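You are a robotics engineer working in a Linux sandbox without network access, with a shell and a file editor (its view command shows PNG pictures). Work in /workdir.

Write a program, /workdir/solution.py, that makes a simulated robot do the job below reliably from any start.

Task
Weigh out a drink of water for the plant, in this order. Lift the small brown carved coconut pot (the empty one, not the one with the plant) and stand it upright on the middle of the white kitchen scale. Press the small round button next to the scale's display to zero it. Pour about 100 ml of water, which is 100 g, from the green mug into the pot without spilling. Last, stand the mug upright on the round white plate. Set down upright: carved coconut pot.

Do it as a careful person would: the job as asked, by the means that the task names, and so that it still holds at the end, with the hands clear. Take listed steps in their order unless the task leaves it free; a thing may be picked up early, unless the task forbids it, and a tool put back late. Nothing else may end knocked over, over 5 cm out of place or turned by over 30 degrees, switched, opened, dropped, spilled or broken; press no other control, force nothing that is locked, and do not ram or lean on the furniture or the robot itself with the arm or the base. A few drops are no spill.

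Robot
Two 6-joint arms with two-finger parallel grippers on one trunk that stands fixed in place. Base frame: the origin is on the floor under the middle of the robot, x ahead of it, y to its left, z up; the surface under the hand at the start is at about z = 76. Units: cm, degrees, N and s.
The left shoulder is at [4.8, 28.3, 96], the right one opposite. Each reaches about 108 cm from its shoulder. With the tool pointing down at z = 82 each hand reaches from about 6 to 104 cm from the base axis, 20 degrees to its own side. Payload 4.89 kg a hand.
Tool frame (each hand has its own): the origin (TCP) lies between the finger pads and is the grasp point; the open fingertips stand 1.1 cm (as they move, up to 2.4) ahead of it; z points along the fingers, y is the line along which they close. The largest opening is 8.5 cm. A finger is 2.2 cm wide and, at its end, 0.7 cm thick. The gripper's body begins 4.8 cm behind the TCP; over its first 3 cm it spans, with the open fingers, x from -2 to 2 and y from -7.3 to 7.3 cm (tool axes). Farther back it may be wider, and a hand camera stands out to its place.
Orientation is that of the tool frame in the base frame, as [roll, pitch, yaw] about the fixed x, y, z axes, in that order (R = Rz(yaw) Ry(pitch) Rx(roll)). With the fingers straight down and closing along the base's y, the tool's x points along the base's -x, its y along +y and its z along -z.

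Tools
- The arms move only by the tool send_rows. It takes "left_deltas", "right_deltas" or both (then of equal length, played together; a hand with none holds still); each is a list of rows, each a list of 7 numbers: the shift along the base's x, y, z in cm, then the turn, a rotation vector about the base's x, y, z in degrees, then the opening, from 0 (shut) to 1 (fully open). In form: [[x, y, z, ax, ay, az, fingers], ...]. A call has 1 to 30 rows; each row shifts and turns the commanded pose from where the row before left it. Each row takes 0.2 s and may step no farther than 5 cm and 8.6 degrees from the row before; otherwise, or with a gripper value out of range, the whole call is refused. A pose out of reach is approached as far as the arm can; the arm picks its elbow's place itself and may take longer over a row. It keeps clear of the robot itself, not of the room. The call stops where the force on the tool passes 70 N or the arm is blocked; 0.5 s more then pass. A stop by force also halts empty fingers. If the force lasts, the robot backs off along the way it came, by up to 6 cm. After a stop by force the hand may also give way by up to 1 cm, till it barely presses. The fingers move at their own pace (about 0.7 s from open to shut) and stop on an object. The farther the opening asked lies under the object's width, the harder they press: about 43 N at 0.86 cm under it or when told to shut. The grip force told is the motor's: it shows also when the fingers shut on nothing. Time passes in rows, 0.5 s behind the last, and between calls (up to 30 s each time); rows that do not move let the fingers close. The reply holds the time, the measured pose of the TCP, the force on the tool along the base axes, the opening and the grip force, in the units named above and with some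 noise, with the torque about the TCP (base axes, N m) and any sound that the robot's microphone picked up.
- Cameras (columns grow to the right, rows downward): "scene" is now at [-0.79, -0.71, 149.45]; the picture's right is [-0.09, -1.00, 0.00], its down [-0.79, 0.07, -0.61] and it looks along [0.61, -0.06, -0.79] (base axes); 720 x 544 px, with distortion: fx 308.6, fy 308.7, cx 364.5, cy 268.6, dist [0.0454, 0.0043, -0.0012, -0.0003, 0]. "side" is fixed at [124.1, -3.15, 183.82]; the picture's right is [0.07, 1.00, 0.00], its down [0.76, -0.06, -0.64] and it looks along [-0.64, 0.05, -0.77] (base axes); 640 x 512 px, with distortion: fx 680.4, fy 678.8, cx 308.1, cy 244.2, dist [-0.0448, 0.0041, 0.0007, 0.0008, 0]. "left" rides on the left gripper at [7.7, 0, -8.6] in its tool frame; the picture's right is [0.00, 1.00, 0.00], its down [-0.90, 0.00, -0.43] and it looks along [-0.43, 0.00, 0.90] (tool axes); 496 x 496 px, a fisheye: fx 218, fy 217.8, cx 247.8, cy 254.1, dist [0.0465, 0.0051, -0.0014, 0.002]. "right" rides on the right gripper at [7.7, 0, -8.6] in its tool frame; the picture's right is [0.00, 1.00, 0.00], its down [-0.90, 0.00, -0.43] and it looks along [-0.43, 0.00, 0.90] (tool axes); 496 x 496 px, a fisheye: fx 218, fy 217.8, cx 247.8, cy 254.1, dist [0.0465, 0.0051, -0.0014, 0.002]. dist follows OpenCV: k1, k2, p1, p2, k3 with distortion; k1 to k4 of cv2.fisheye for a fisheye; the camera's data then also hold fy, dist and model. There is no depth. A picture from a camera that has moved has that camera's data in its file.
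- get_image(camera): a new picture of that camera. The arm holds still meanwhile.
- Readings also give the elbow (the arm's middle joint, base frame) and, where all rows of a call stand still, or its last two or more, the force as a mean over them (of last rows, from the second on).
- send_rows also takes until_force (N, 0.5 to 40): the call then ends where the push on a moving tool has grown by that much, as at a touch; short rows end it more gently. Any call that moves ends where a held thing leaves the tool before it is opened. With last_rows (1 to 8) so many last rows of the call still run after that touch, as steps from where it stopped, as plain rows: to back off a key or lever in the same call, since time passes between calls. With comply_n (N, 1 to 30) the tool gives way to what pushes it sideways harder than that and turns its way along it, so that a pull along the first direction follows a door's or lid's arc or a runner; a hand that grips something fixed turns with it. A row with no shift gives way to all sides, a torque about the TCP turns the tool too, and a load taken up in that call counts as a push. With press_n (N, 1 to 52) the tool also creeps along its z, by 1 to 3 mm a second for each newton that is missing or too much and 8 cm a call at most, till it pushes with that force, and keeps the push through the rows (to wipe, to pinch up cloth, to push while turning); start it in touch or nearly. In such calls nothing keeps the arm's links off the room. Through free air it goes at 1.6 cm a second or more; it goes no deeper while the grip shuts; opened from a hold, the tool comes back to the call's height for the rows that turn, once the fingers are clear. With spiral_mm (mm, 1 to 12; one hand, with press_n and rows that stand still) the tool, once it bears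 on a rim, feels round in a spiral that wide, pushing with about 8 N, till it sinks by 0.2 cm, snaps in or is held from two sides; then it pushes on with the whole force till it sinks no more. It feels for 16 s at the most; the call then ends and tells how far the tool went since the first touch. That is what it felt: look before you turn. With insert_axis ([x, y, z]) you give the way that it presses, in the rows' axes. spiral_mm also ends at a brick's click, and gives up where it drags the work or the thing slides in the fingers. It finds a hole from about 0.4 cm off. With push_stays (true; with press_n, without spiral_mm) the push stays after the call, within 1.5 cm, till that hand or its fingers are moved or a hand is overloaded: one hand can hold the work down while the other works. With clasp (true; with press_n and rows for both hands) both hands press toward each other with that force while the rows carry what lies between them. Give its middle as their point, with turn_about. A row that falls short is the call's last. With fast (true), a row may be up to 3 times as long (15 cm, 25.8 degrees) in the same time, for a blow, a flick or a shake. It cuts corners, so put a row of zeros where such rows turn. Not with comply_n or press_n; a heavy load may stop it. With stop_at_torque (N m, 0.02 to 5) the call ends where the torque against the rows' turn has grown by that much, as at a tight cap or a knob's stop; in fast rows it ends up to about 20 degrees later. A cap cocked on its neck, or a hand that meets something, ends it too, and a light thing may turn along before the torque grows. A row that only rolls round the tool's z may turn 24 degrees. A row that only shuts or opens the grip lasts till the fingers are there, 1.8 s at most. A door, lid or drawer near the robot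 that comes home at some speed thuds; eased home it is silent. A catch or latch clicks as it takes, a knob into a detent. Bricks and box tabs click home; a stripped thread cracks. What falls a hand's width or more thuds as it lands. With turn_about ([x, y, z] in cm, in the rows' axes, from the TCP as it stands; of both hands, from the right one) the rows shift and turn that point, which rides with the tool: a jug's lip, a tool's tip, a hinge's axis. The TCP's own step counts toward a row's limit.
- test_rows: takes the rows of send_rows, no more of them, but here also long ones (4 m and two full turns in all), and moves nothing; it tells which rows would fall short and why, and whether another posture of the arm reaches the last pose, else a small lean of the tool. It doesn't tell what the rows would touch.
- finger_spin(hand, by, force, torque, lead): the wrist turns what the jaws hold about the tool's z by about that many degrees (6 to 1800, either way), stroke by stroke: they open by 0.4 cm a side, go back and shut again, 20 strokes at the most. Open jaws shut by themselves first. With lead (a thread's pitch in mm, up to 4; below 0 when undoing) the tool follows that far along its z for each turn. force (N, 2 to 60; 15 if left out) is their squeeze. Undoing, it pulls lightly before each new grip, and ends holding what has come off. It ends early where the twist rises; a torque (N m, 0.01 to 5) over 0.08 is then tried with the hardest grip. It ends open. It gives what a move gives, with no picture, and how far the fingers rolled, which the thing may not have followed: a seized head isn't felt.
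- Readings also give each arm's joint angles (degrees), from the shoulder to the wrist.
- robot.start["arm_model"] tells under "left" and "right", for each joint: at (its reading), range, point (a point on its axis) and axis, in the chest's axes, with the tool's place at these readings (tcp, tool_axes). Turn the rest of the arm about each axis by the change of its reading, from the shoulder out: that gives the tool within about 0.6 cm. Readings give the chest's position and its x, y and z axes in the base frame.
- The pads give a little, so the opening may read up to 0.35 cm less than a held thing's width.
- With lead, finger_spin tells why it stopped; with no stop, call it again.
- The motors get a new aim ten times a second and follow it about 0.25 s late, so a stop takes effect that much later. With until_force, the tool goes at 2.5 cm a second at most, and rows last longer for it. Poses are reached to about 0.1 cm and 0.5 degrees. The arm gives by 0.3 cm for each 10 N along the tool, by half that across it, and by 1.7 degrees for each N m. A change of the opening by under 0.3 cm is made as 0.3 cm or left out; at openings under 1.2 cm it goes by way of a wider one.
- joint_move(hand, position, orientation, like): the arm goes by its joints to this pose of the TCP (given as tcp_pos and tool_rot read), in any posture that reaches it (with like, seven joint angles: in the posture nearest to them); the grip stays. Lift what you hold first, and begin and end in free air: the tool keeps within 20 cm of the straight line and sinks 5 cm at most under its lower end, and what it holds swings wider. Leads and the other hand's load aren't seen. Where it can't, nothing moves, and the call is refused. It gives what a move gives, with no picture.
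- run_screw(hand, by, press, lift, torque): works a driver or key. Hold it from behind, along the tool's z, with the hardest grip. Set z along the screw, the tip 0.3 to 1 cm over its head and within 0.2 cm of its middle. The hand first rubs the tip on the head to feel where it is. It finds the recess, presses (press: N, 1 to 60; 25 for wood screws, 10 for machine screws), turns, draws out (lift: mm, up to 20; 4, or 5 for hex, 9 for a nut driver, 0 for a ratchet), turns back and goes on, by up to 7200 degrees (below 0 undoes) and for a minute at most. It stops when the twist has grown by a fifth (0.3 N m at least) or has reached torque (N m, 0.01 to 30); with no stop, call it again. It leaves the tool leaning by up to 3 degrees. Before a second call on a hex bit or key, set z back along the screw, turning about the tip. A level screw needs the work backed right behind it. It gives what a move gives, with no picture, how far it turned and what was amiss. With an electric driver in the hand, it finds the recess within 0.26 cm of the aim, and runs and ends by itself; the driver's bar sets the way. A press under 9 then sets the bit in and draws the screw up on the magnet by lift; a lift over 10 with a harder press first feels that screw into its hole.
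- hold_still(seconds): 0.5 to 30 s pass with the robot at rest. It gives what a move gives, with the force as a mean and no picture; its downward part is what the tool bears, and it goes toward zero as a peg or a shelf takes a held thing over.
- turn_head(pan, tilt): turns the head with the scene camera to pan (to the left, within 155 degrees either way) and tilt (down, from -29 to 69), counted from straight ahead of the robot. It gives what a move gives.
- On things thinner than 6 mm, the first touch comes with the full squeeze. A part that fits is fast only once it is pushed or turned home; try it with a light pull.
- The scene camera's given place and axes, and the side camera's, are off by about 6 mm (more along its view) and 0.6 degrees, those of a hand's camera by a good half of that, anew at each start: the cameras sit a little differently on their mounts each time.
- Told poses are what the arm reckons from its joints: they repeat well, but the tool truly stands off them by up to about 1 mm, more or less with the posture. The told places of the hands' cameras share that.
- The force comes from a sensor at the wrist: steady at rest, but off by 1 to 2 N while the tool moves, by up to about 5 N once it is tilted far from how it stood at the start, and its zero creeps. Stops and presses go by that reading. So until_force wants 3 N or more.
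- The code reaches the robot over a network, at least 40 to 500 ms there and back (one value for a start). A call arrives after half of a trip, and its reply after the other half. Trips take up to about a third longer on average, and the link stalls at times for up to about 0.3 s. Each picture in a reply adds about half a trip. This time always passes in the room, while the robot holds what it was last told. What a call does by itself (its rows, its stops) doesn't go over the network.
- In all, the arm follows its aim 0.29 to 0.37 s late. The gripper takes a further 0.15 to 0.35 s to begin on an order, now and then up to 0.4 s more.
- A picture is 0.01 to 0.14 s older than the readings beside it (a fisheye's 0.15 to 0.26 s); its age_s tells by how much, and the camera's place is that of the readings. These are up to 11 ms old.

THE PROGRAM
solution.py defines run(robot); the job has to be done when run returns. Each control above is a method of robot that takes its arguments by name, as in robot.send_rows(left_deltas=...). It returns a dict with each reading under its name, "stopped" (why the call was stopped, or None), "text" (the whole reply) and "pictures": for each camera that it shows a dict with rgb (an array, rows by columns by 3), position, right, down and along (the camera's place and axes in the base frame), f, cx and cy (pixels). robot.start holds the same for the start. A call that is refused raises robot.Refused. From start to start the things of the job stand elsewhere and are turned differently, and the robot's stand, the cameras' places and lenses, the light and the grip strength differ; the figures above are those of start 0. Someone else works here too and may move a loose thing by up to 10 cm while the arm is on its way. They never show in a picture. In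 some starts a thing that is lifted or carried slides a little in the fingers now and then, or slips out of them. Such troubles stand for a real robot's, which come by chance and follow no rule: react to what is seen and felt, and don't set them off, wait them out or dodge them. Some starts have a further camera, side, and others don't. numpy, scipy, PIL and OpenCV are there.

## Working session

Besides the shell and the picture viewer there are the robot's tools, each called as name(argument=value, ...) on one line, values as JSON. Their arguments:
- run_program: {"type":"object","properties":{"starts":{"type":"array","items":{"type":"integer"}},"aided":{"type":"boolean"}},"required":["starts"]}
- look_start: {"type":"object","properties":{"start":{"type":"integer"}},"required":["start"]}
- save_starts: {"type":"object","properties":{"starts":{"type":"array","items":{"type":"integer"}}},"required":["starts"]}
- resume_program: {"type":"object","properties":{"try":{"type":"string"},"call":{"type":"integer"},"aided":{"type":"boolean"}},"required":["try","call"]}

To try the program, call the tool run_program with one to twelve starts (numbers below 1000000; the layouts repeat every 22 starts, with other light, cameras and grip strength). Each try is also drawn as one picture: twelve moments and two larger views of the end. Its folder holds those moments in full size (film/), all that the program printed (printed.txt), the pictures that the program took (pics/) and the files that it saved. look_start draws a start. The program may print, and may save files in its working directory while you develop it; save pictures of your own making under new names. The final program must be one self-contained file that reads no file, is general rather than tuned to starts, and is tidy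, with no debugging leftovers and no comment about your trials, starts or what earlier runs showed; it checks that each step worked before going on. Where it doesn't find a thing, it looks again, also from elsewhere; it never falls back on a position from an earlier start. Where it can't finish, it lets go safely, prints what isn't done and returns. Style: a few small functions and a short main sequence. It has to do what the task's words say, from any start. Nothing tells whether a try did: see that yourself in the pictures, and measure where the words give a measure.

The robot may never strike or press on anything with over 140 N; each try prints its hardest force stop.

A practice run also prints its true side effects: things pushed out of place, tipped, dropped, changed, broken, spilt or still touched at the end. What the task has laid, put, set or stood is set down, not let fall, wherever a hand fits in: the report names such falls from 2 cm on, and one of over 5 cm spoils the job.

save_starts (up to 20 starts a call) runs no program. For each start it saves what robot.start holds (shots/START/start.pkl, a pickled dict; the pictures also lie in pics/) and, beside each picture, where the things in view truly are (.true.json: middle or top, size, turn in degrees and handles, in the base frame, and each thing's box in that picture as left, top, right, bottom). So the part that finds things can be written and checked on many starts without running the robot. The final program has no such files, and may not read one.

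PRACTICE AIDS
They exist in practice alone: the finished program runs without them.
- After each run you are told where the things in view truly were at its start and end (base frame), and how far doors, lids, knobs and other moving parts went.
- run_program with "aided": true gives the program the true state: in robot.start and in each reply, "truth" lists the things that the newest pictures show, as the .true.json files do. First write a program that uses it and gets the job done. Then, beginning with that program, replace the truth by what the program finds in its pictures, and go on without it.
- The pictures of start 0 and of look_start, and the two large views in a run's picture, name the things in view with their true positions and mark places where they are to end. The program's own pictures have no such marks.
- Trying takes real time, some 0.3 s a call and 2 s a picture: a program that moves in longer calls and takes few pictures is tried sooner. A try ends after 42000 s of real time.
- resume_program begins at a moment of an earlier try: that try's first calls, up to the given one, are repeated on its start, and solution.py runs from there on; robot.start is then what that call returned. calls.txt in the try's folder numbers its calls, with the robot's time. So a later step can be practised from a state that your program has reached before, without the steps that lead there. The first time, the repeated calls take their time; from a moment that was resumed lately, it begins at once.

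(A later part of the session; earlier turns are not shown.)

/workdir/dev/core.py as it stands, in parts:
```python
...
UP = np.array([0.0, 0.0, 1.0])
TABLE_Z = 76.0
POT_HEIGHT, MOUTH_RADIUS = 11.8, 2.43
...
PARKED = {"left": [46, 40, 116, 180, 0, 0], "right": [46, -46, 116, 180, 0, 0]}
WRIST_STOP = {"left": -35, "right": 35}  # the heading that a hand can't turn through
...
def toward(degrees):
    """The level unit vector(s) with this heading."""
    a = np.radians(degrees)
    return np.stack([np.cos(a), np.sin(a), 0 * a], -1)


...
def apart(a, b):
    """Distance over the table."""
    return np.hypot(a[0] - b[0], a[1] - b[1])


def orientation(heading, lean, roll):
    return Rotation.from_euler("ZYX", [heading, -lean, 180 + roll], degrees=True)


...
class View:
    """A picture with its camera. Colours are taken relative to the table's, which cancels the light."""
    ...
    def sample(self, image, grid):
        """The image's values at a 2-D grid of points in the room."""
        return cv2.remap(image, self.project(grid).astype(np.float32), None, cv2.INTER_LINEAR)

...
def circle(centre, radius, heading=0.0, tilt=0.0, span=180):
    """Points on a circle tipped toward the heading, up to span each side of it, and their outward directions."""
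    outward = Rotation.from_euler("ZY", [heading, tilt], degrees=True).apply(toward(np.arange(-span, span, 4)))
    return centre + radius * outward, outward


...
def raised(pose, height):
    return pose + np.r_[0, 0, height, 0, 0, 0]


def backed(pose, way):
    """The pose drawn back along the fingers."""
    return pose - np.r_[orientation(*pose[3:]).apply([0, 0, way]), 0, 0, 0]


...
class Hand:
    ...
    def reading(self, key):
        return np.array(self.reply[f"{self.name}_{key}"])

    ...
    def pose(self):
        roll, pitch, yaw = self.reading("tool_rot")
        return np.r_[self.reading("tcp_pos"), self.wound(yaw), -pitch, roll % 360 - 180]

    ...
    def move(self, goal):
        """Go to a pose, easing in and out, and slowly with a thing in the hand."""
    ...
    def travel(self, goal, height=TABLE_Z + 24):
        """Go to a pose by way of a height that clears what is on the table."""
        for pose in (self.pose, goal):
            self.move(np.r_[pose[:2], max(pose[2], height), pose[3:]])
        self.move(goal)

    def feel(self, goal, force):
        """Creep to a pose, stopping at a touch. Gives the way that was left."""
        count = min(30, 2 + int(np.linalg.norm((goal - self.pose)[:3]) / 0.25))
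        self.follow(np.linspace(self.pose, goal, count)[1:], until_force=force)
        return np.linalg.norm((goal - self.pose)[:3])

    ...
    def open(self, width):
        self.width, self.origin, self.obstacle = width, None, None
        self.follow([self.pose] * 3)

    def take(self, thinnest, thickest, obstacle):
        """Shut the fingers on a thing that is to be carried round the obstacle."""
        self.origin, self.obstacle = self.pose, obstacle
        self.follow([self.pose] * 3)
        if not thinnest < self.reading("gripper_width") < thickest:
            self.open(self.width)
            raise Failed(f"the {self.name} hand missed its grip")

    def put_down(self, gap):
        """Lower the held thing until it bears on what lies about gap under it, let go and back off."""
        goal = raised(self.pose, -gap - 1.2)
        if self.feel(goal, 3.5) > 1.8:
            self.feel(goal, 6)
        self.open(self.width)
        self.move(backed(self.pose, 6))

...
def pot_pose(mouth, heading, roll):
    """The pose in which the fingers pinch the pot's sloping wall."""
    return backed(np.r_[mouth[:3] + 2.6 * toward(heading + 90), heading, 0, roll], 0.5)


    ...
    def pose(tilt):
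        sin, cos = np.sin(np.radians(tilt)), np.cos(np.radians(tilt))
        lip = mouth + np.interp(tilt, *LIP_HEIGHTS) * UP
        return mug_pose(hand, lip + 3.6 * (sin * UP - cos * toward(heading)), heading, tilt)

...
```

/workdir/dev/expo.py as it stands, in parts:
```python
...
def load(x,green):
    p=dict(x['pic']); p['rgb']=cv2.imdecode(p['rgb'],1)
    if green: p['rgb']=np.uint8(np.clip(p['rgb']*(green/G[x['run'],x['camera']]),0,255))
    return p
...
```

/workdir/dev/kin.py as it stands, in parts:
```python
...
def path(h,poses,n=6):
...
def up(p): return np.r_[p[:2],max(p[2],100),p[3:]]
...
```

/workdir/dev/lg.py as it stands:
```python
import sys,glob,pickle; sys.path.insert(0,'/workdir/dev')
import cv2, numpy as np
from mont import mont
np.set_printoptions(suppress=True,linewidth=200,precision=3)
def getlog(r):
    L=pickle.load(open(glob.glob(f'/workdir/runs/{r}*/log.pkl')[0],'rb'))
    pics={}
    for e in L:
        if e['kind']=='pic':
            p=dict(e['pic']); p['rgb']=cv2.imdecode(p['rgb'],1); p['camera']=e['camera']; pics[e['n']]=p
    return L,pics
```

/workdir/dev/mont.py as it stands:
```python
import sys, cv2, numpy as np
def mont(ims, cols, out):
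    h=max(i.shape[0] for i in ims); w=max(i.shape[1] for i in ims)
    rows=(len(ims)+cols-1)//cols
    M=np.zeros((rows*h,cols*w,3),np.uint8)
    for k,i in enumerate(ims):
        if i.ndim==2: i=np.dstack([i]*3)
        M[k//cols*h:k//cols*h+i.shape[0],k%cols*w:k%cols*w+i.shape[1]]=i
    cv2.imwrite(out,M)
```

View /tmp/z.png

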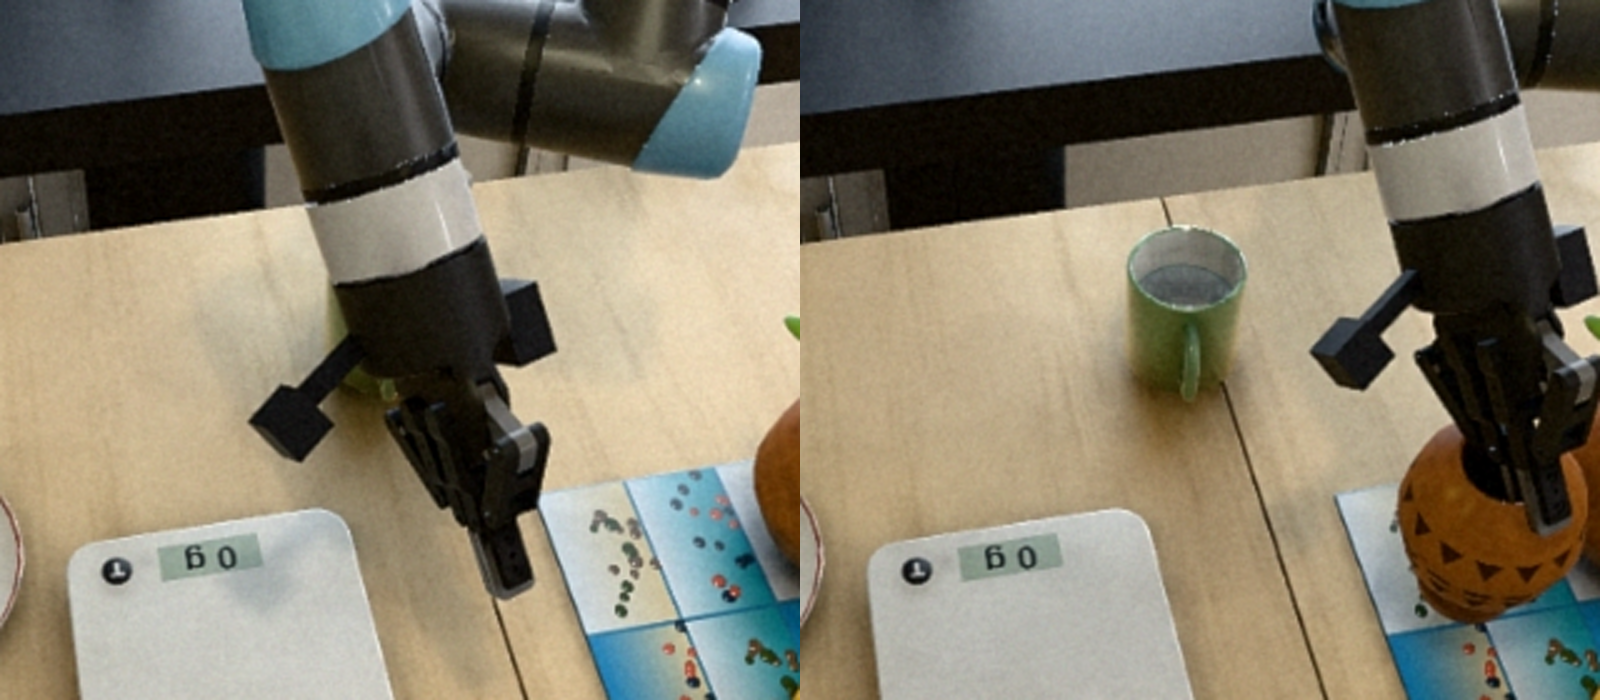

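```bash
cd /workdir; sed -n 40,56p runs/034_start163/calls.txt; cat > dev/drv8.py <<'E'

def pot(robot, cam="left"):
    t = robot.get_image(camera=cam)["truth"]; t = t["things"] if isinstance(t, dict) else t
    p = [x for x in t if x["name"] == "carved coconut bowl"]
    return p and (np.array(p[0]["centre"]), p[0]["tilt"])
def show(hand, tag):
    print(tag, hand.pose, hand.reading("gripper_width"), hand.reading("grasp_force"), hand.reading("contact_force"), pot(hand.robot), hand.reply["stopped"])
def run(robot):
    np.set_printoptions(suppress=True, precision=2)
    hand = Hand(robot, "left"); hand.open(0)
    c = pot(robot, "scene")[0]
    hand.travel(np.r_[c + 12 * UP, 282, 0, 0]); c = pot(robot)[0]
    hand.move(np.r_[c + 9.5 * UP, 282, 0, 0]); show(hand, "over")
    print(hand.feel(np.r_[c + 5.9 * UP, 282, 0, 0], 4)); show(hand, "in")
    for w in (2.5, 3.2, 4, 6):
        hand.open(w); show(hand, f"open {w}")
    robot.get_image(camera="side")
    hand.move(raised(hand.pose, 1.0)); show(hand, "lift")
    hand.move(raised(hand.pose, 1.0)); show(hand, "lift")
    robot.get_image(camera="side")
E
cat dev/core.py dev/drv8.py > solution.py
```

```text
40 62.8 s get_image
41 64.5 s send_rows
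42 66.3 s send_rows
43 68.1 s send_rows
44 71.7 s send_rows
45 72.8 s turn_head
46 73.0 s get_image
47 74.2 s turn_head
48 74.4 s get_image
49 75.7 s turn_head
50 75.8 s get_image
51 77.0 s turn_head
52 77.2 s get_image
53 79.5 s send_rows
54 84.3 s send_rows
55 85.8 s send_rows
56 87.0 s hold_still
```

resume_program(try="034_start163", call=52, aided=true)

```text
start 163: the program ran to its end; ended at 108 s after 23 calls; force stops 0; side effects: none; picture: runs/037_start163/film.png
truly, at the start (base frame, cm): carved coconut bowl middle [63.8, 20.2, 82.3], turned -180.0 degrees; kitchen scale pan top [66.8, -5.0, 77.8], turned -90.0 degrees; kitchen scale tare button middle [56.4, -10.5, 77.9], slid to -0.0 (shut 0.0, open 0.2); mug middle [42.8, 8.7, 80.3], turned -9.0 degrees; dessert plate middle [53.7, -24.8, 77.0], turned -177.0 degrees; jade plant middle [61.0, 32.5, 85.4], turned -180.0 degrees; kitchen scale middle [65.0, -5.0, 76.9], turned -90.0 degrees
truly, at the end (base frame, cm): carved coconut bowl middle [63.6, 19.7, 82.3], turned 166.0 degrees; kitchen scale pan top [66.8, -5.0, 77.8], turned -90.0 degrees; kitchen scale tare button middle [56.4, -10.5, 77.9], slid to -0.0 (shut 0.0, open 0.2); mug middle [42.8, 8.7, 80.3], turned -9.0 degrees; dessert plate middle [53.7, -24.8, 77.0], turned -177.0 degrees; jade plant middle [61.0, 32.5, 85.4], turned 180.0 degrees; glass table mat middle [70.0, 27.3, 76.2], turned 180.0 degrees; lighter middle [73.6, 28.5, 76.9], turned -138.0 degrees; kitchen scale middle [65.0, -5.0, 76.9], turned -90.0 degrees
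truly, parts that move: kitchen scale tare button slides from 0 (shut) to 2 (open) mm: -0 at the start, -0 to -0 on the way, -0 at the end
over [ 63.82  20.27  91.82 281.6   -0.1   -0.3 ] 0.0 28.8 [0.  0.  0.5] (array([63.8, 20.2, 82.3]), 0) None
0.0860232526704265
in [ 63.87  20.24  88.17 282.1    0.3   -0.4 ] 0.0 29.1 [0.2 0.4 0.5] (array([63.8, 20.2, 82.3]), 0) None
open 2.5 [ 63.85  20.24  88.2  282.1    0.5    0.1 ] 2.45 0.0 [-0.2 -0.3  1.3] (array([63.8, 20.2, 82.3]), 0) None
open 3.2 [ 63.83  20.23  88.24 282.1    0.3   -0.2 ] 2.86 0.1 [-0.5 -0.2  2.6] (array([63.8, 20.1, 82.3]), 0) None
open 4 [ 63.83  20.17  88.32 282.1    0.3   -0.1 ] 3.94 0.2 [-0.2 -0.8  3.9] (array([63.8, 20. , 82.3]), 0) None
open 6 [ 63.91  20.19  88.47 282.1    0.1    0.1 ] 6.05 0.0 [1.3 0.1 7.1] (array([63.7, 19.9, 82.3]), 0) None
lift [ 63.85  20.19  89.24 282.1    0.1   -0.2 ] 5.85 0.1 [0.6 0.1 1.9] (array([63.7, 19.9, 82.3]), 0) None
lift [ 63.85  20.17  90.19 282.1    0.1   -0.1 ] 6.05 0.0 [ 0.4  0.5 -0.1] (array([63.6, 19.7, 82.3]), 0) None
```

```bash
cd /workdir; cp dev/core.py solution.py; cat dev/kin.py | head -60; grep -l -E "TIPPED|LOST|left the tool" runs/*/printed.txt | while read f; do echo "== $f"; grep -E "TIPPED|LOST|left the tool" $f | cut -c1-330; done
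```

```text
from lg import *
from core import *
from col import T
S0=pickle.load(open('/workdir/shots/8/start.pkl','rb')); M=S0['arm_model']
def fk(h,q):
    m=M[h]; p=np.array(m['tcp'],float); R=np.array(m['tool_axes']).T; J=[]
    Rc=np.eye(3); tc=np.zeros(3); ax=[]; pt=[]
    for i in (0,1,3,4,5,6):
        a=np.array(m['axis'][i]); o=np.array(m['point'][i]); ax.append(Rc@a); pt.append(Rc@o+tc)
        Ri=cv2.Rodrigues(a*np.radians(q[len(ax)-1]-m['at'][i]))[0]
        tc=tc+Rc@(o-Ri@o); Rc=Rc@Ri
    P=Rc@p+tc
    return P+[0,0,96],Rc@R,np.array([np.r_[np.cross(a,P-o)/20,a] for a,o in zip(ax,pt)]).T,np.array(pt)+[0,0,96]
def q0(h): return np.array(M[h]['at'])[[0,1,3,4,5,6]]
def lim(h): return np.array(M[h]['range'])[[0,1,3,4,5,6]]
def ik(h,pose,q):
    Rt=orientation(*pose[3:]).as_matrix(); lo,hi=lim(h).T
    for _ in range(40):
        P,R,J,_=fk(h,q); e=np.r_[(pose[:3]-P)/20,cv2.Rodrigues(Rt@R.T)[0].ravel()]
        if np.linalg.norm(e)<1e-3: break
        q=np.clip(q+np.degrees(J.T@np.linalg.solve(J@J.T+2e-3*np.eye(6),e)),lo,hi)
    return q,np.linalg.norm(e)*20
def path(h,poses,n=6):
    q=q0(h); cur=np.array(PARKED[h],float); q,_=ik(h,cur,q); out=[]
    for p in poses:
        p=np.array(p,float); worst=999; err=0
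        for s in np.linspace(cur,p,n+1)[1:]:
            q,e=ik(h,s,q); lo,hi=lim(h).T; mg=np.minimum(q-lo,hi-q); err=max(err,e)
            if mg.min()<worst: worst=mg.min(); j=mg.argmin()
        out.append((int(worst),int(j),round(err,1))); cur=p
    return out
def fmt(o): return ' '.join(f'{w}j{j}'+(f'!{e}' if e>0.15 else '') for w,j,e in o)
def up(p): return np.r_[p[:2],max(p[2],100),p[3:]]
if __name__=='__main__':
    lay={}
    for i in range(22):
        t=T(i); lay[i]=dict(scale=np.r_[np.array(t['kitchen scale pan']['top'])-[1.8,0,0],0],pot=t['carved coconut bowl']['centre'])
    print(sorted({(l['scale'][0],l['scale'][1],*l['pot'][:2]) for l in lay.values()}))
    for sx,sy in ((60,-5),(60,-15),(65,-10),(65,-15),(70,-20)):
        sc=np.array([sx,sy,77.8,0]); print('scale',sx,sy)
        for h in ('left','right'):
            ps=[np.r_[on_scale(sc,DISPLAY)+[x,y,z],a] for x,y,z,*a in [(3, 0, 22, 180, 0, 0), (3, 2, 11, 230, 25, 0), (7, -3, 11, 230, -15, 0),(1, -6, 11, 135, -15, 0), (5, -2, 11, 135, 30, 0)]]
            print('  calib',h,fmt(path(h,ps)))
        for hd in (225,250,280,300):
            p=pot_pose(mouth_on(sc)+1.4*UP,hd,40); print('  put',hd,fmt(path('left',[pot_pose(np.array([62,15,91.]),280,40),p,backed(p,6),backed(p,11),up(backed(p,11))])))
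== runs/020_start118/printed.txt
! send_rows 108.6 stopped in row 9 (left hand): the held thing left the tool; the commanded pose is now the measured one []
== runs/026_start114/printed.txt
12 cycles; left 0.28 w 0.65 F 39.2 off [-0.04  2.03  6.35]; c1 d[-0.15 -0.06 -0.01] w 0.57>0.46; c3 d[ 0.04 -0.28  0.31] w 0.46>0.46; c5 LOST e held thing left the tool; th [62.14 13.46 91.42]; c6 d[-0.   -0.01 -0.05] w 0.53>0.46
== runs/026_start118/printed.txt
12 cycles; left 0.11 w 0.67 F 38.9 off [0.01 1.98 6.23]; c0 d[-0.06  0.02  0.07] w 0.67>0.56; c0 d[-0.25 -0.02  0.01] w 0.56>0.48; c1 d[-0.09  0.03  0.08] w 0.53>0.45; c2 d[ 0.19 -0.32  0.27] w 0.45>0.45; c8 d[ 0.07 -0.21  0.31] w 0.45>0.45; c11 LOST e held thing left the tool; th [66.29 15.69 91.39]
== runs/026_start121/printed.txt
12 cycles; left 0.15 w 0.65 F 19.3 off [-0.13  2.03  6.28]; c0 d[-0.15  0.09 -0.05] w 0.65>0.54; c2 d[-0.14  0.16 -0.01] w 0.44>0.44; c5 d[ 0.1  -0.33  0.33] w 0.48>0.44; c5 d[-0.16  0.07  0.06] w 0.44>0.44; c6 d[-0.13 -0.45  0.51] w 0.44>0.44; c8 LOST e held thing left the tool; th [65.97 20.91 91.35]; c9 d[-0.07 -0.46  0.65] w
== runs/027_start121/printed.txt
7 cycles; left 0.16 w 0.99 F 19.8 off [-0.03  2.87  5.36]; c1 d[-0.17 -0.11  0.12] w 0.85>0.71; c2 d[ 0.01 -0.11  0.22] w 0.82>0.68; c3 d[ 0.02 -0.07  0.25] w 0.75>0.68; c4 d[-0.01 -0.1   0.22] w 0.82>0.65; c6 LOST e held thing left the tool; th [69.19  4.89 90.24]; TIPPED
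== runs/030_start140/printed.txt
! send_rows 226.1 stopped in row 5 (right hand): the held thing left the tool; the commanded pose is now the measured one []
== runs/035_start163/printed.txt
stopped in row 10 (left hand): the held thing left the tool; the commanded pose is now the measured on
```

```bash
cd /workdir/dev; cat > reach_fallen.py <<'E'
from kin import *
def grip(c,d,side):
    mouth=c+5.9*(np.sin(np.radians(75))*toward(d)+np.cos(np.radians(75))*UP)
    lip=mouth+2.6*(np.cos(np.radians(75))*toward(d)-np.sin(np.radians(75))*UP)
    return backed(np.r_[lip,d-90*side,0,-39*side],0.5)
for h in ('left','right'):
  for c in ([72,8],[78,11],[81,10],[78,-8],[74,20]):
    c=np.r_[c,80.2]; row=[]
    for d in range(0,360,30):
        ok=''
        for side in (1,-1):
            g=grip(c,d,side); g[3]=(g[3]-WRIST_STOP[h])%360+WRIST_STOP[h]
            end=np.r_[c[:2]+2.6*toward(d)[:2],91.4,g[3],0,40*side]
            o=path(h,[up(backed(g,9)),backed(g,9),g,raised(g,2.5),end,raised(end,-3),backed(raised(end,-3),6)],4)
            ok+='Y' if all(e<0.3 for _,_,e in o) else ('g' if all(e<0.3 for _,_,e in o[1:3]) else '-')
        row.append(f'{d}:{ok}')
    print(h,c[:2],' '.join(row))
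E
python3 reach_fallen.py; python3 - <<'E'
import sys; sys.path.insert(0,'/workdir/dev')
from lg import *
L,P=getlog('020_start118')
import cv2
sc=[n for n,p in P.items() if p['camera']=='scene']; print(sc)
cv2.imwrite('/tmp/a.png',np.hstack([P[sc[-1]]['rgb'][100:400,150:550,::-1],cv2.imread('/workdir/runs/034_start163/pics/'+sorted(f.split('/')[-1] for f in glob.glob('/workdir/runs/034_start163/pics/*scene.png'))[-1])[100:400,150:550]]).repeat(2,0).repeat(2,1))
E
```

```text
left [72.  8.] 0:-- 30:-- 60:-Y 90:-Y 120:gg 150:gg 180:gg 210:YY 240:Yg 270:-- 300:-- 330:--
left [78. 11.] 0:-- 30:-- 60:-Y 90:-Y 120:gg 150:gg 180:gg 210:gg 240:Y- 270:-- 300:-- 330:--
left [81. 10.] 0:-- 30:-- 60:-- 90:-Y 120:gg 150:gg 180:gg 210:gg 240:Y- 270:-- 300:-- 330:--
left [78. -8.] 0:-- 30:-- 60:-- 90:gg 120:gg 150:gg 180:gg 210:gg 240:-- 270:-- 300:-- 330:--
left [74. 20.] 0:-- 30:-- 60:-Y 90:-Y 120:YY 150:gg 180:gg 210:YY 240:Y- 270:Yg 300:-- 330:--
right [72.  8.] 0:-- 30:-- 60:-- 90:-- 120:-- 150:gg 180:gg 210:gg 240:gg 270:gg 300:Y- 330:--
right [78. 11.] 0:-- 30:-- 60:-- 90:-- 120:-- 150:gg 180:gg 210:gg 240:gg 270:gg 300:-- 330:--
right [81. 10.] 0:-- 30:-- 60:-- 90:-- 120:-- 150:gg 180:gg 210:gg 240:gg 270:gg 300:-- 330:--
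right [78. -8.] 0:-- 30:-- 60:-- 90:-- 120:-Y 150:gg 180:gg 210:gg 240:gg 270:Y- 300:Y- 330:--
right [74. 20.] 0:-- 30:-- 60:-- 90:-- 120:-- 150:gg 180:gg 210:gg 240:gg 270:gg 300:-- 330:--
[1, 7, 13, 14, 15, 16, 20, 21, 22, 25, 26, 28, 29, 30, 33, 34, 36, 37, 38, 41, 42, 44, 45, 46, 49, 50, 52]
```

View /tmp/a.png

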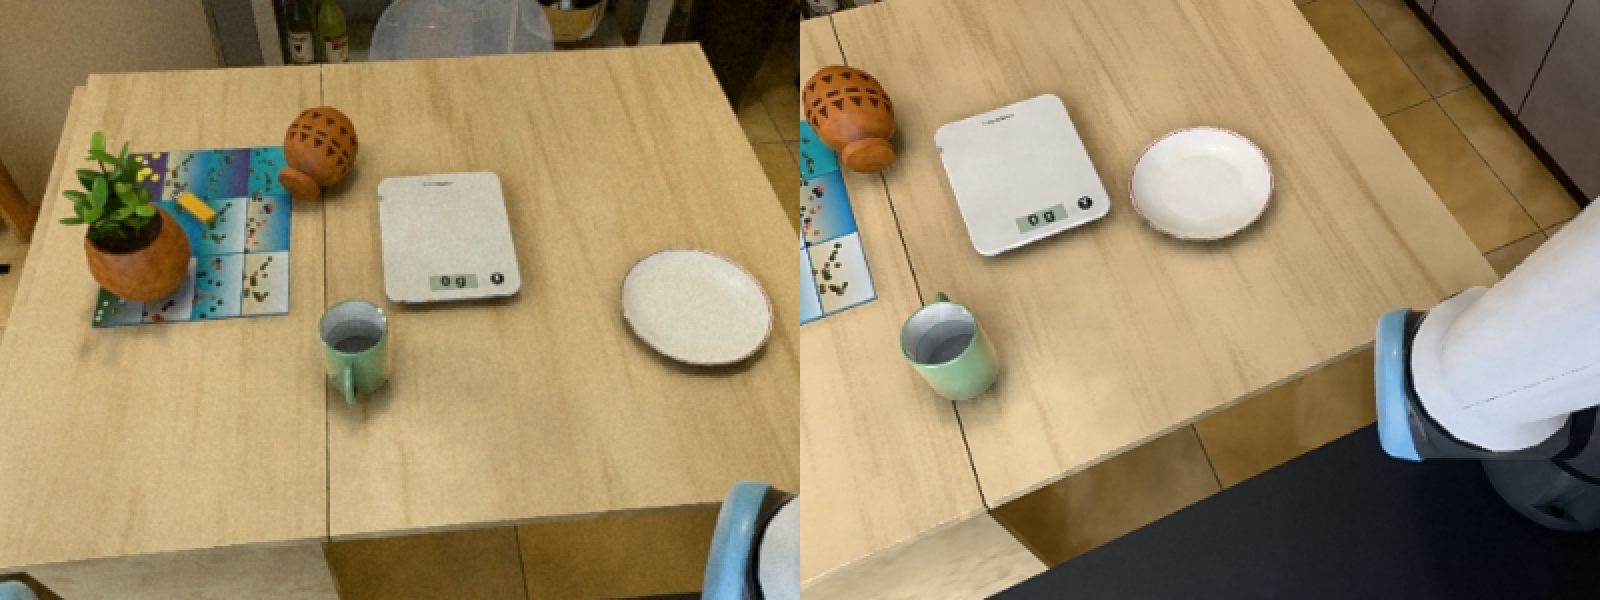

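```bash
cd /workdir; cat > dev/drv9.py <<'E'

def pot(robot, cam="left"):
    t = robot.get_image(camera=cam)["truth"]; t = t["things"] if isinstance(t, dict) else t
    p = [x for x in t if x["name"] == "carved coconut bowl"]
    return p and (np.array(p[0]["centre"]), p[0]["tilt"], p[0]["foot_top_z"][0])
def show(hand, tag):
    print(tag, hand.pose, hand.reading("gripper_width"), hand.reading("contact_force"), pot(hand.robot), (hand.reply["stopped"] or "")[:60])
H = 1.6
def run(robot):
    np.set_printoptions(suppress=True, precision=2)
    hand = Hand(robot, "left"); hand.origin = hand.pose; hand.width = 1.9
    c = pot(robot)[0]
    try:
        hand.move(pot_pose(np.r_[c[:2], TABLE_Z + H + POT_HEIGHT], hand.pose[3], 40)); show(hand, "up")
        for k in range(2):
            hand.move(pot_pose(np.r_[65, 8, TABLE_Z + H + POT_HEIGHT], 290, 40)); show(hand, "there")
            hand.move(pot_pose(np.r_[c[:2], TABLE_Z + H + POT_HEIGHT], 287, 40)); show(hand, "back")
    except Failed as e:
        show(hand, "LOST"); robot.hold_still(seconds=2); print(pot(robot, "side"))
E
cat dev/core.py dev/drv9.py > solution.py
```

```text
(no output)
```

resume_program(try="034_start163", call=65, aided=true)

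```text
start 163: the program ran to its end; ended at 115 s after 11 calls; force stops 0; side effects: coconut lantern is still touched; picture: runs/038_start163/film.png
truly, at the start (base frame, cm): carved coconut bowl middle [63.8, 20.2, 82.3], turned -180.0 degrees; kitchen scale pan top [66.8, -5.0, 77.8], turned -90.0 degrees; kitchen scale tare button middle [56.4, -10.5, 77.9], slid to -0.0 (shut 0.0, open 0.2); mug middle [42.8, 8.7, 80.3], turned -9.0 degrees; dessert plate middle [53.7, -24.8, 77.0], turned -177.0 degrees; jade plant middle [61.0, 32.5, 85.4], turned -180.0 degrees; kitchen scale middle [65.0, -5.0, 76.9], turned -90.0 degrees
truly, at the end (base frame, cm): carved coconut bowl middle [63.9, 20.4, 83.5], turned 177.0 degrees; kitchen scale pan top [66.8, -5.0, 77.8], turned -90.0 degrees; kitchen scale tare button middle [56.4, -10.5, 77.9], slid to -0.0 (shut 0.0, open 0.2); mug middle [42.8, 8.7, 80.3], turned -9.0 degrees; dessert plate middle [53.7, -24.8, 77.0], turned -177.0 degrees; jade plant middle [61.0, 32.5, 85.4], turned -180.0 degrees; glass table mat middle [70.0, 27.3, 76.2], turned -180.0 degrees; lighter middle [73.6, 28.5, 76.9], turned -138.0 degrees; kitchen scale middle [65.0, -5.0, 76.9], turned -90.0 degrees
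truly, parts that move: kitchen scale tare button slides from 0 (shut) to 2 (open) mm: -0 at the start, -0 to -0 on the way, -0 at the end
up [ 65.83  20.81  89.82 286.6   -0.    40.  ] 0.54 [-0.8 -0.1 -1. ] (array([63.9, 20.3, 83.6]), 2, 77.4) 
there [ 67.11   8.85  89.89 289.9    0.1   40.3 ] 0.54 [-1.2 -0.2 -1.2] (array([65.3,  8.2, 83.6]), 2, 77.5) 
back [ 65.77  20.83  89.73 287.1    0.2   39.8 ] 0.54 [-1.2 -0.7 -1.2] (array([63.8, 20.3, 83.5]), 2, 77.3) 
there [ 67.16   8.77  89.81 290.2   -0.2   39.9 ] 0.54 [-0.9 -0.1 -1.2] (array([65.2,  8.2, 83.5]), 3, 77.4) 
back [ 65.79  20.88  89.78 287.     0.2   40.1 ] 0.44 [-1.3 -0.3 -0.8] (array([63.9, 20.4, 83.5]), 3, 77.3)
```

```bash
cd /workdir; cat > dev/drv10.py <<'E'

H = 1.6
def things(robot, cam="left"):
    t = robot.get_image(camera=cam)["truth"]; t = t["things"] if isinstance(t, dict) else t
    return {x["name"]: np.array(x.get("centre") or x.get("top")) for x in t}
def run(robot):
    np.set_printoptions(suppress=True, precision=2)
    hand, right = Hand(robot, "left"), Hand(robot, "right")
    right.travel(PARKED["right"])
    def pot():
        return things(robot).get("carved coconut bowl")
    def offset():
        return orientation(hand.pose[3], 0, 0).inv().apply(pot() - hand.pose[:3])
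    T = things(robot, "scene"); home = T["carved coconut bowl"]; scale = T["kitchen scale pan"]; out = []
    near = np.r_[home[0] + 1, scale[1] + 13.5]; z = TABLE_Z + H + POT_HEIGHT
    hand.open(1.9); hand.travel(raised(backed(pot_pose(home + 5.9 * UP, 282, 36), 4.5), 3))
    for cycle in range(20):
        for _ in range(2):
            c = pot()
            hand.move(backed(pot_pose(c + 5.9 * UP, 282, 36), 4.5))
        if c[2] < 81.5: out.append('TIPPED'); break
        hand.feel(pot_pose(c + 5.9 * UP, 282, 36), 4)
        try:
            hand.take(0.2, 1.6, None)
            hand.move(pot_pose(np.r_[c[:2], z], 282, 40)); o = offset()
            for goal in (near, home, near, home):
                hand.move(pot_pose(np.r_[goal[:2], z], 282, 40))
            o2 = offset()
            if np.linalg.norm(o2 - o) > 0.3: out.append(f'c{cycle} d{np.linalg.norm(o2 - o):.1f}')
            hand.put_down(H - 0.4)
        except Failed as e:
            out.append(f'c{cycle} LOST {(hand.reply["stopped"] or str(e))[-70:-40]} {hand.pose[:2]}'); hand.open(1.9); hand.move(backed(hand.pose, 6)); robot.hold_still(seconds=2)
            c = pot()
            if c is None or c[2] < 81.5: out.append('TIPPED'); break
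    print(cycle + 1, 'cycles of', round(4 * apart(near, home)), 'cm;', '; '.join(out))
E
cat dev/core.py dev/drv10.py > solution.py
```

```text
(no output)
```

run_program(starts=[114,118,121,163,162,164], aided=true)

```text
start 114: the program ran to its end; ended at 577 s after 307 calls; force stops 0; side effects: none; picture: runs/039_start114/film.png
truly, at the start (base frame, cm): carved coconut bowl middle [58.8, 20.2, 82.3], turned 180.0 degrees; kitchen scale pan top [61.8, -5.0, 77.8], turned -90.0 degrees; kitchen scale tare button middle [51.4, -10.5, 77.9], slid to -0.0 (shut 0.0, open 0.2); mug middle [30.0, 8.8, 80.3], turned -46.0 degrees; dessert plate middle [35.4, -34.0, 77.0], turned -88.0 degrees; jade plant middle [56.0, 32.5, 85.4], turned 180.0 degrees; kitchen scale middle [60.0, -5.0, 76.9], turned -90.0 degrees; glass table mat middle [65.0, 27.3, 76.2], turned 180.0 degrees; lighter middle [68.6, 28.5, 76.9], turned -138.0 degrees
truly, at the end (base frame, cm): carved coconut bowl middle [59.2, 20.4, 82.3], turned 156.0 degrees; kitchen scale pan top [61.8, -5.0, 77.8], turned -90.0 degrees; kitchen scale tare button middle [51.4, -10.5, 77.9], slid to -0.0 (shut 0.0, open 0.2); mug middle [30.0, 8.8, 80.3], turned -46.0 degrees; dessert plate middle [35.4, -34.0, 77.0], turned -88.0 degrees; jade plant middle [56.0, 32.5, 85.4], turned 180.0 degrees; glass table mat middle [65.0, 27.3, 76.2], turned 180.0 degrees; lighter middle [68.6, 28.5, 76.9], turned -138.0 degrees; kitchen scale middle [60.0, -5.0, 76.9], turned -90.0 degrees
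truly, parts that move: kitchen scale tare button slides from 0 (shut) to 2 (open) mm: -0 at the start, -0 to -0 on the way, -0 at the end
20 cycles of 47 cm; c2 d0.5; c3 LOST e held thing left the tool; th [61.96  8.93]; c5 d0.4; c6 d0.7; c7 d0.5; c8 d0.5; c11 d0.6; c13 d0.6; c15 d0.4; c16 d1.3

start 118: the program ran to its end; ended at 566 s after 304 calls; force stops 0; side effects: none; picture: runs/039_start118/film.png
truly, at the start (base frame, cm): carved coconut bowl middle [63.8, 15.2, 82.3], turned 180.0 degrees; kitchen scale pan top [66.8, -10.0, 77.8], turned -90.0 degrees; kitchen scale tare button middle [56.4, -15.5, 77.9], slid to -0.0 (shut 0.0, open 0.2); mug middle [44.3, 2.5, 80.3], turned 172.0 degrees; dessert plate middle [50.4, -38.8, 77.0], turned 14.0 degrees; jade plant middle [61.0, 27.5, 85.4], turned 180.0 degrees
truly, at the end (base frame, cm): carved coconut bowl middle [63.9, 15.5, 82.3], turned 170.0 degrees; kitchen scale pan top [66.8, -10.0, 77.8], turned -90.0 degrees; kitchen scale tare button middle [56.4, -15.5, 77.9], slid to -0.0 (shut 0.0, open 0.2); mug middle [44.3, 2.5, 80.3], turned 172.0 degrees; dessert plate middle [50.4, -38.8, 77.0], turned 14.0 degrees; jade plant middle [61.0, 27.5, 85.4], turned 180.0 degrees; glass table mat middle [70.0, 22.3, 76.2], turned 180.0 degrees; lighter middle [73.6, 23.5, 76.9], turned -138.0 degrees; kitchen scale middle [65.0, -10.0, 76.9], turned -90.0 degrees
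truly, parts that move: kitchen scale tare button slides from 0 (shut) to 2 (open) mm: -0 at the start, -0 to -0 on the way, -0 at the end
20 cycles of 47 cm; c9 d0.5; c12 d0.4; c14 d0.9; c17 LOST e held thing left the tool; th [67.    4.09]; c19 d0.5

start 121: the program ran to its end; ended at 552 s after 306 calls; force stops 0; side effects: none; picture: runs/039_start121/film.png
truly, at the start (base frame, cm): carved coconut bowl middle [63.8, 20.2, 82.3], turned 180.0 degrees; kitchen scale pan top [66.8, -5.0, 77.8], turned -90.0 degrees; kitchen scale tare button middle [56.4, -10.5, 77.9], slid to -0.0 (shut 0.0, open 0.2); mug middle [31.6, 9.7, 80.3], turned 93.0 degrees; dessert plate middle [38.0, -22.2, 77.0], turned 27.0 degrees; jade plant middle [61.0, 32.5, 85.4], turned 180.0 degrees; glass table mat middle [70.0, 27.3, 76.2], turned 180.0 degrees; lighter middle [73.6, 28.5, 76.9], turned -138.0 degrees; kitchen scale middle [65.0, -5.0, 76.9], turned -90.0 degrees
truly, at the end (base frame, cm): carved coconut bowl middle [64.2, 20.4, 82.3], turned 170.0 degrees; kitchen scale pan top [66.8, -5.0, 77.8], turned -90.0 degrees; kitchen scale tare button middle [56.4, -10.5, 77.9], slid to -0.0 (shut 0.0, open 0.2); mug middle [31.6, 9.7, 80.3], turned 93.0 degrees; dessert plate middle [38.0, -22.2, 77.0], turned 27.0 degrees; jade plant middle [61.0, 32.5, 85.4], turned 180.0 degrees; glass table mat middle [70.0, 27.3, 76.2], turned 180.0 degrees; lighter middle [73.6, 28.5, 76.9], turned -138.0 degrees; kitchen scale middle [65.0, -5.0, 76.9], turned -90.0 degrees
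truly, parts that move: kitchen scale tare button slides from 0 (shut) to 2 (open) mm: -0 at the start, -0 to -0 on the way, -0 at the end
20 cycles of 47 cm; c0 d0.6; c5 d0.5; c6 d0.6; c12 d1.0; c19 d0.3

start 163: the program ran to its end; ended at 405 s after 215 calls; force stops 0; side effects: coconut lantern tipped; picture: runs/039_start163/film.png
truly, at the start (base frame, cm): carved coconut bowl middle [63.8, 20.2, 82.3], turned -180.0 degrees; kitchen scale pan top [66.8, -5.0, 77.8], turned -90.0 degrees; kitchen scale tare button middle [56.4, -10.5, 77.9], slid to -0.0 (shut 0.0, open 0.2); mug middle [42.8, 8.7, 80.3], turned -9.0 degrees; dessert plate middle [53.7, -24.8, 77.0], turned -177.0 degrees; jade plant middle [61.0, 32.5, 85.4], turned -180.0 degrees; kitchen scale middle [65.0, -5.0, 76.9], turned -90.0 degrees
truly, at the end (base frame, cm): carved coconut bowl middle [65.0, 8.9, 80.3], turned -161.0 degrees; kitchen scale pan top [66.8, -5.0, 77.8], turned -90.0 degrees; kitchen scale tare button middle [56.4, -10.5, 77.9], slid to -0.0 (shut 0.0, open 0.2); mug middle [42.8, 8.7, 80.3], turned -9.0 degrees; dessert plate middle [53.7, -24.8, 77.0], turned -177.0 degrees; kitchen scale middle [65.0, -5.0, 76.9], turned -90.0 degrees; jade plant middle [61.0, 32.5, 85.4], turned 180.0 degrees; glass table mat middle [70.0, 27.3, 76.2], turned 180.0 degrees; lighter middle [73.6, 28.5, 76.9], turned -138.0 degrees
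truly, parts that move: kitchen scale tare button slides from 0 (shut) to 2 (open) mm: -0 at the start, -0 to -0 on the way, -0 at the end
14 cycles of 47 cm; c6 d0.5; c7 d0.6; c8 d0.4; c12 d0.6; c13 LOST e held thing left the tool; th [67.  9.]; TIPPED

start 162: the program ran to its end; ended at 644 s after 309 calls; force stops 0; side effects: none; picture: runs/039_start162/film.png
truly, at the start (base frame, cm): carved coconut bowl middle [63.8, 15.2, 82.3], turned 180.0 degrees; kitchen scale pan top [66.8, -10.0, 77.8], turned -90.0 degrees; kitchen scale tare button middle [56.4, -15.5, 77.9], slid to -0.0 (shut 0.0, open 0.2); mug middle [44.3, 2.5, 80.3], turned 172.0 degrees; dessert plate middle [50.4, -38.8, 77.0], turned 14.0 degrees; jade plant middle [61.0, 27.5, 85.4], turned 180.0 degrees; glass table mat middle [70.0, 22.3, 76.2], turned 180.0 degrees; lighter middle [73.6, 23.5, 76.9], turned -138.0 degrees; kitchen scale middle [65.0, -10.0, 76.9], turned -90.0 degrees
truly, at the end (base frame, cm): carved coconut bowl middle [64.0, 15.6, 82.3], turned 164.0 degrees; kitchen scale pan top [66.8, -10.0, 77.8], turned -90.0 degrees; kitchen scale tare button middle [56.4, -15.5, 77.9], slid to -0.0 (shut 0.0, open 0.2); mug middle [44.3, 2.5, 80.3], turned 172.0 degrees; dessert plate middle [50.4, -38.8, 77.0], turned 14.0 degrees; jade plant middle [61.0, 27.5, 85.4], turned 180.0 degrees; glass table mat middle [70.0, 22.3, 76.2], turned 180.0 degrees; lighter middle [73.6, 23.5, 76.9], turned -138.0 degrees; kitchen scale middle [65.0, -10.0, 76.9], turned -90.0 degrees
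truly, parts that move: kitchen scale tare button slides from 0 (shut) to 2 (open) mm: -0 at the start, -0 to -0 on the way, -0 at the end
20 cycles of 47 cm; c4 d0.8; c7 d1.0; c11 d0.7; c12 d0.6; c15 d0.5; c19 d0.7

start 164: the program ran to its end; ended at 534 s after 300 calls; force stops 0; side effects: none; picture: runs/039_start164/film.png
truly, at the start (base frame, cm): carved coconut bowl middle [63.8, 15.2, 82.3], turned 180.0 degrees; kitchen scale pan top [66.8, -10.0, 77.8], turned -90.0 degrees; kitchen scale tare button middle [56.4, -15.5, 77.9], slid to -0.0 (shut 0.0, open 0.2); mug middle [46.2, 4.2, 80.3], turned 95.0 degrees; dessert plate middle [54.3, -37.1, 77.0], turned -58.0 degrees; jade plant middle [61.0, 27.5, 85.4], turned 180.0 degrees; glass table mat middle [70.0, 22.3, 76.2], turned 180.0 degrees; lighter middle [73.6, 23.5, 76.9], turned -138.0 degrees
truly, at the end (base frame, cm): carved coconut bowl middle [64.0, 15.2, 82.3], turned 170.0 degrees; kitchen scale pan top [66.8, -10.0, 77.8], turned -90.0 degrees; kitchen scale tare button middle [56.4, -15.5, 77.9], slid to -0.0 (shut 0.0, open 0.2); mug middle [46.2, 4.2, 80.3], turned 95.0 degrees; dessert plate middle [54.3, -37.1, 77.0], turned -58.0 degrees; jade plant middle [61.0, 27.5, 85.4], turned 180.0 degrees; glass table mat middle [70.0, 22.3, 76.2], turned 180.0 degrees; lighter middle [73.6, 23.5, 76.9], turned -138.0 degrees; kitchen scale middle [65.0, -10.0, 76.9], turned -90.0 degrees
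truly, parts that move: kitchen scale tare button slides from 0 (shut) to 2 (open) mm: -0 at the start, -0 to -0 on the way, -0 at the end
20 cycles of 47 cm; c5 d0.4; c9 d0.7; c10 LOST e held thing left the tool; th [67.05  3.97]; c12 LOST e held thing left the tool; th [67.03  4.58]; c14 d0.4; c15 d0.7; c18 d0.5
```

```bash
cd /workdir; cp dev/core.py solution.py; cmp solution.py runs/034_start163/solution.py && echo "identical to run 034"; sed -n 66,76p runs/034_start163/calls.txt; ls runs/034_start163/pics | grep png | tail -32 | tr '\n' ' '
```

```text
identical to run 034
66 101.9 s send_rows
67 104.6 s send_rows
68 106.0 s send_rows
69 107.4 s send_rows
70 109.1 s send_rows
71 110.9 s send_rows
72 112.7 s send_rows
73 117.7 s send_rows
74 118.9 s turn_head
75 119.0 s get_image
76 120.6 s turn_head
108_left.png 109_right.png 114_scene.png 116_scene.png 118_scene.png 119_left.png 120_right.png 125_scene.png 127_scene.png 129_scene.png 130_left.png 131_right.png 136_scene.png 138_scene.png 140_scene.png 141_left.png 142_right.png 147_scene.png 149_scene.png 151_scene.png 152_left.png 153_right.png 158_scene.png 160_scene.png 162_scene.png 163_left.png 164_right.png 169_scene.png 171_scene.png 173_scene.png 174_left.png 175_right.png 
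```

run_program(starts=[168])

```text
start 168: the program ran to its end; ended at 371 s after 203 calls; force stops 0; side effects: none; picture: runs/040_start168/film.png
truly, at the start (base frame, cm): carved coconut bowl middle [63.8, 15.2, 82.3], turned 180.0 degrees; kitchen scale pan top [66.8, -10.0, 77.8], turned -90.0 degrees; kitchen scale tare button middle [56.4, -15.5, 77.9], slid to -0.0 (shut 0.0, open 0.2); mug middle [36.2, 1.3, 80.3], turned -126.0 degrees; dessert plate middle [37.7, -30.7, 77.0], turned 39.0 degrees; jade plant middle [61.0, 27.5, 85.4], turned 180.0 degrees; glass table mat middle [70.0, 22.3, 76.2], turned 180.0 degrees; lighter middle [73.6, 23.5, 76.9], turned -138.0 degrees
truly, at the end (base frame, cm): carved coconut bowl middle [67.1, -9.8, 83.7], turned -171.0 degrees; kitchen scale pan top [66.8, -10.0, 77.8], turned -90.0 degrees; kitchen scale tare button middle [56.4, -15.5, 77.9], slid to -0.0 (shut 0.0, open 0.2); mug middle [37.4, -32.1, 81.1], turned -98.0 degrees; dessert plate middle [37.7, -30.7, 77.0], turned 39.0 degrees; jade plant middle [61.0, 27.5, 85.4], turned 180.0 degrees
truly, parts that move: kitchen scale tare button slides from 0 (shut) to 2 (open) mm: -0 at the start, -0 to 1.5 on the way, -0 at the end
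Done: the pot holds 101 g of water.
```

```bash
cd /workdir; cmp solution.py dev/core.py && echo same; cat > dev/drv11.py <<'E'

def pot(r):
    t = r["truth"]; t = t["things"] if isinstance(t, dict) else t
    p = [x for x in t if x["name"] == "carved coconut bowl"]
    return p and p[0]
def run(robot):
    import pickle
    np.set_printoptions(suppress=True, precision=2)
    hand = Hand(robot, "left"); out = []
    r = robot.get_image(camera="scene"); p = pot(r); print(p); c = np.array(p["centre"]); out.append((r["pictures"]["scene"], p))
    hand.open(8.5)
    for pose in ([*(c + [6, 0, 16]), 180, 0, 0], [*(c + [-7, 0, 16]), 0, 0, 0], [*(c + [-5, 0, 9]), 0, 0, 0]):
        hand.move(np.r_[hand.pose[:2], max(hand.pose[2], 96), hand.pose[3:]]); hand.move(pose); hand.robot.hold_still(seconds=0.5)
        r = robot.get_image(camera="left"); print(pot(r), hand.reading("joint angles")); out.append((r["pictures"]["left"], pot(r)))
    pickle.dump(out, open("fallen.pkl", "wb"))
E
cat dev/core.py dev/drv11.py > solution.py
```

```text
same
```

resume_program(try="034_start163", call=75, aided=true)

```text
start 163: the program ran to its end; ended at 137 s after 11 calls; force stops 0; side effects: coconut lantern tipped; picture: runs/041_start163/film.png
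truly, at the start (base frame, cm): carved coconut bowl middle [63.8, 20.2, 82.3], turned -180.0 degrees; kitchen scale pan top [66.8, -5.0, 77.8], turned -90.0 degrees; kitchen scale tare button middle [56.4, -10.5, 77.9], slid to -0.0 (shut 0.0, open 0.2); mug middle [42.8, 8.7, 80.3], turned -9.0 degrees; dessert plate middle [53.7, -24.8, 77.0], turned -177.0 degrees; jade plant middle [61.0, 32.5, 85.4], turned -180.0 degrees; kitchen scale middle [65.0, -5.0, 76.9], turned -90.0 degrees
truly, at the end (base frame, cm): carved coconut bowl middle [73.3, 9.6, 80.2], turned -173.0 degrees; kitchen scale pan top [66.8, -5.0, 77.8], turned -90.0 degrees; kitchen scale tare button middle [56.4, -10.5, 77.9], slid to -0.0 (shut 0.0, open 0.2); mug middle [42.8, 8.7, 80.3], turned -9.0 degrees; dessert plate middle [53.7, -24.8, 77.0], turned -177.0 degrees; kitchen scale middle [65.0, -5.0, 76.9], turned -90.0 degrees; glass table mat middle [70.0, 27.3, 76.2], turned -180.0 degrees; lighter middle [73.6, 28.5, 76.9], turned -138.0 degrees; jade plant middle [61.0, 32.5, 85.4], turned -180.0 degrees
truly, parts that move: kitchen scale tare button slides from 0 (shut) to 2 (open) mm: -0 at the start, -0 to -0 on the way, -0 at the end
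{'name': 'carved coconut bowl', 'centre': [73.3, 9.6, 80.2], 'size': [10.0, 10.0, 11.8], 'yaw': -173.0, 'tilt': 76, 'foot_top_z': [72.5, 88.0]}
{'name': 'carved coconut bowl', 'centre': [73.3, 9.6, 80.2], 'size': [10.0, 10.0, 11.8], 'yaw': -173.0, 'tilt': 76, 'foot_top_z': [72.5, 88.0]} [14.2 45.6  0.  52.2 97.4 89.9 13.8]
{'name': 'carved coconut bowl', 'centre': [73.3, 9.6, 80.2], 'size': [10.0, 10.0, 11.8], 'yaw': -173.0, 'tilt': 76, 'foot_top_z': [72.5, 88.0]} [  16.9   28.4    0.    80.9  109.1   90.  -162.9]
{'name': 'carved coconut bowl', 'centre': [73.3, 9.6, 80.2], 'size': [10.0, 10.0, 11.8], 'yaw': -173.0, 'tilt': 76, 'foot_top_z': [72.5, 88.0]} [  16.5   34.5    0.    82.3  116.6   89.9 -163.3]
```

```bash
cd /workdir; cp dev/core.py solution.py; r=$(ls -d runs/*_start163 | tail -1); echo $r; python3 - $r <<'E'
import sys,pickle,cv2,numpy as np
sys.path.insert(0,'dev')
from core import *
from mont import mont
out=pickle.load(open(sys.argv[1]+'/fallen.pkl','rb')); ims=[]
for p,t in out[1:]: ims.append(p['rgb'][...,::-1].copy())
for p,t in out[1:]:
    v=View(p); c=np.array(t['centre']); y,x=np.meshgrid(np.linspace(10,-10,496),np.linspace(10,-10,496))
    g=np.dstack([x+c[0],y+c[1],0*x+80]); im=v.sample(p['rgb'],g)[...,::-1].copy(); cv2.circle(im,(248,248),3,(255,0,0),-1); ims.append(im)
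mont(ims,3,'/tmp/f.png')
E
```

```text
runs/041_start163
```

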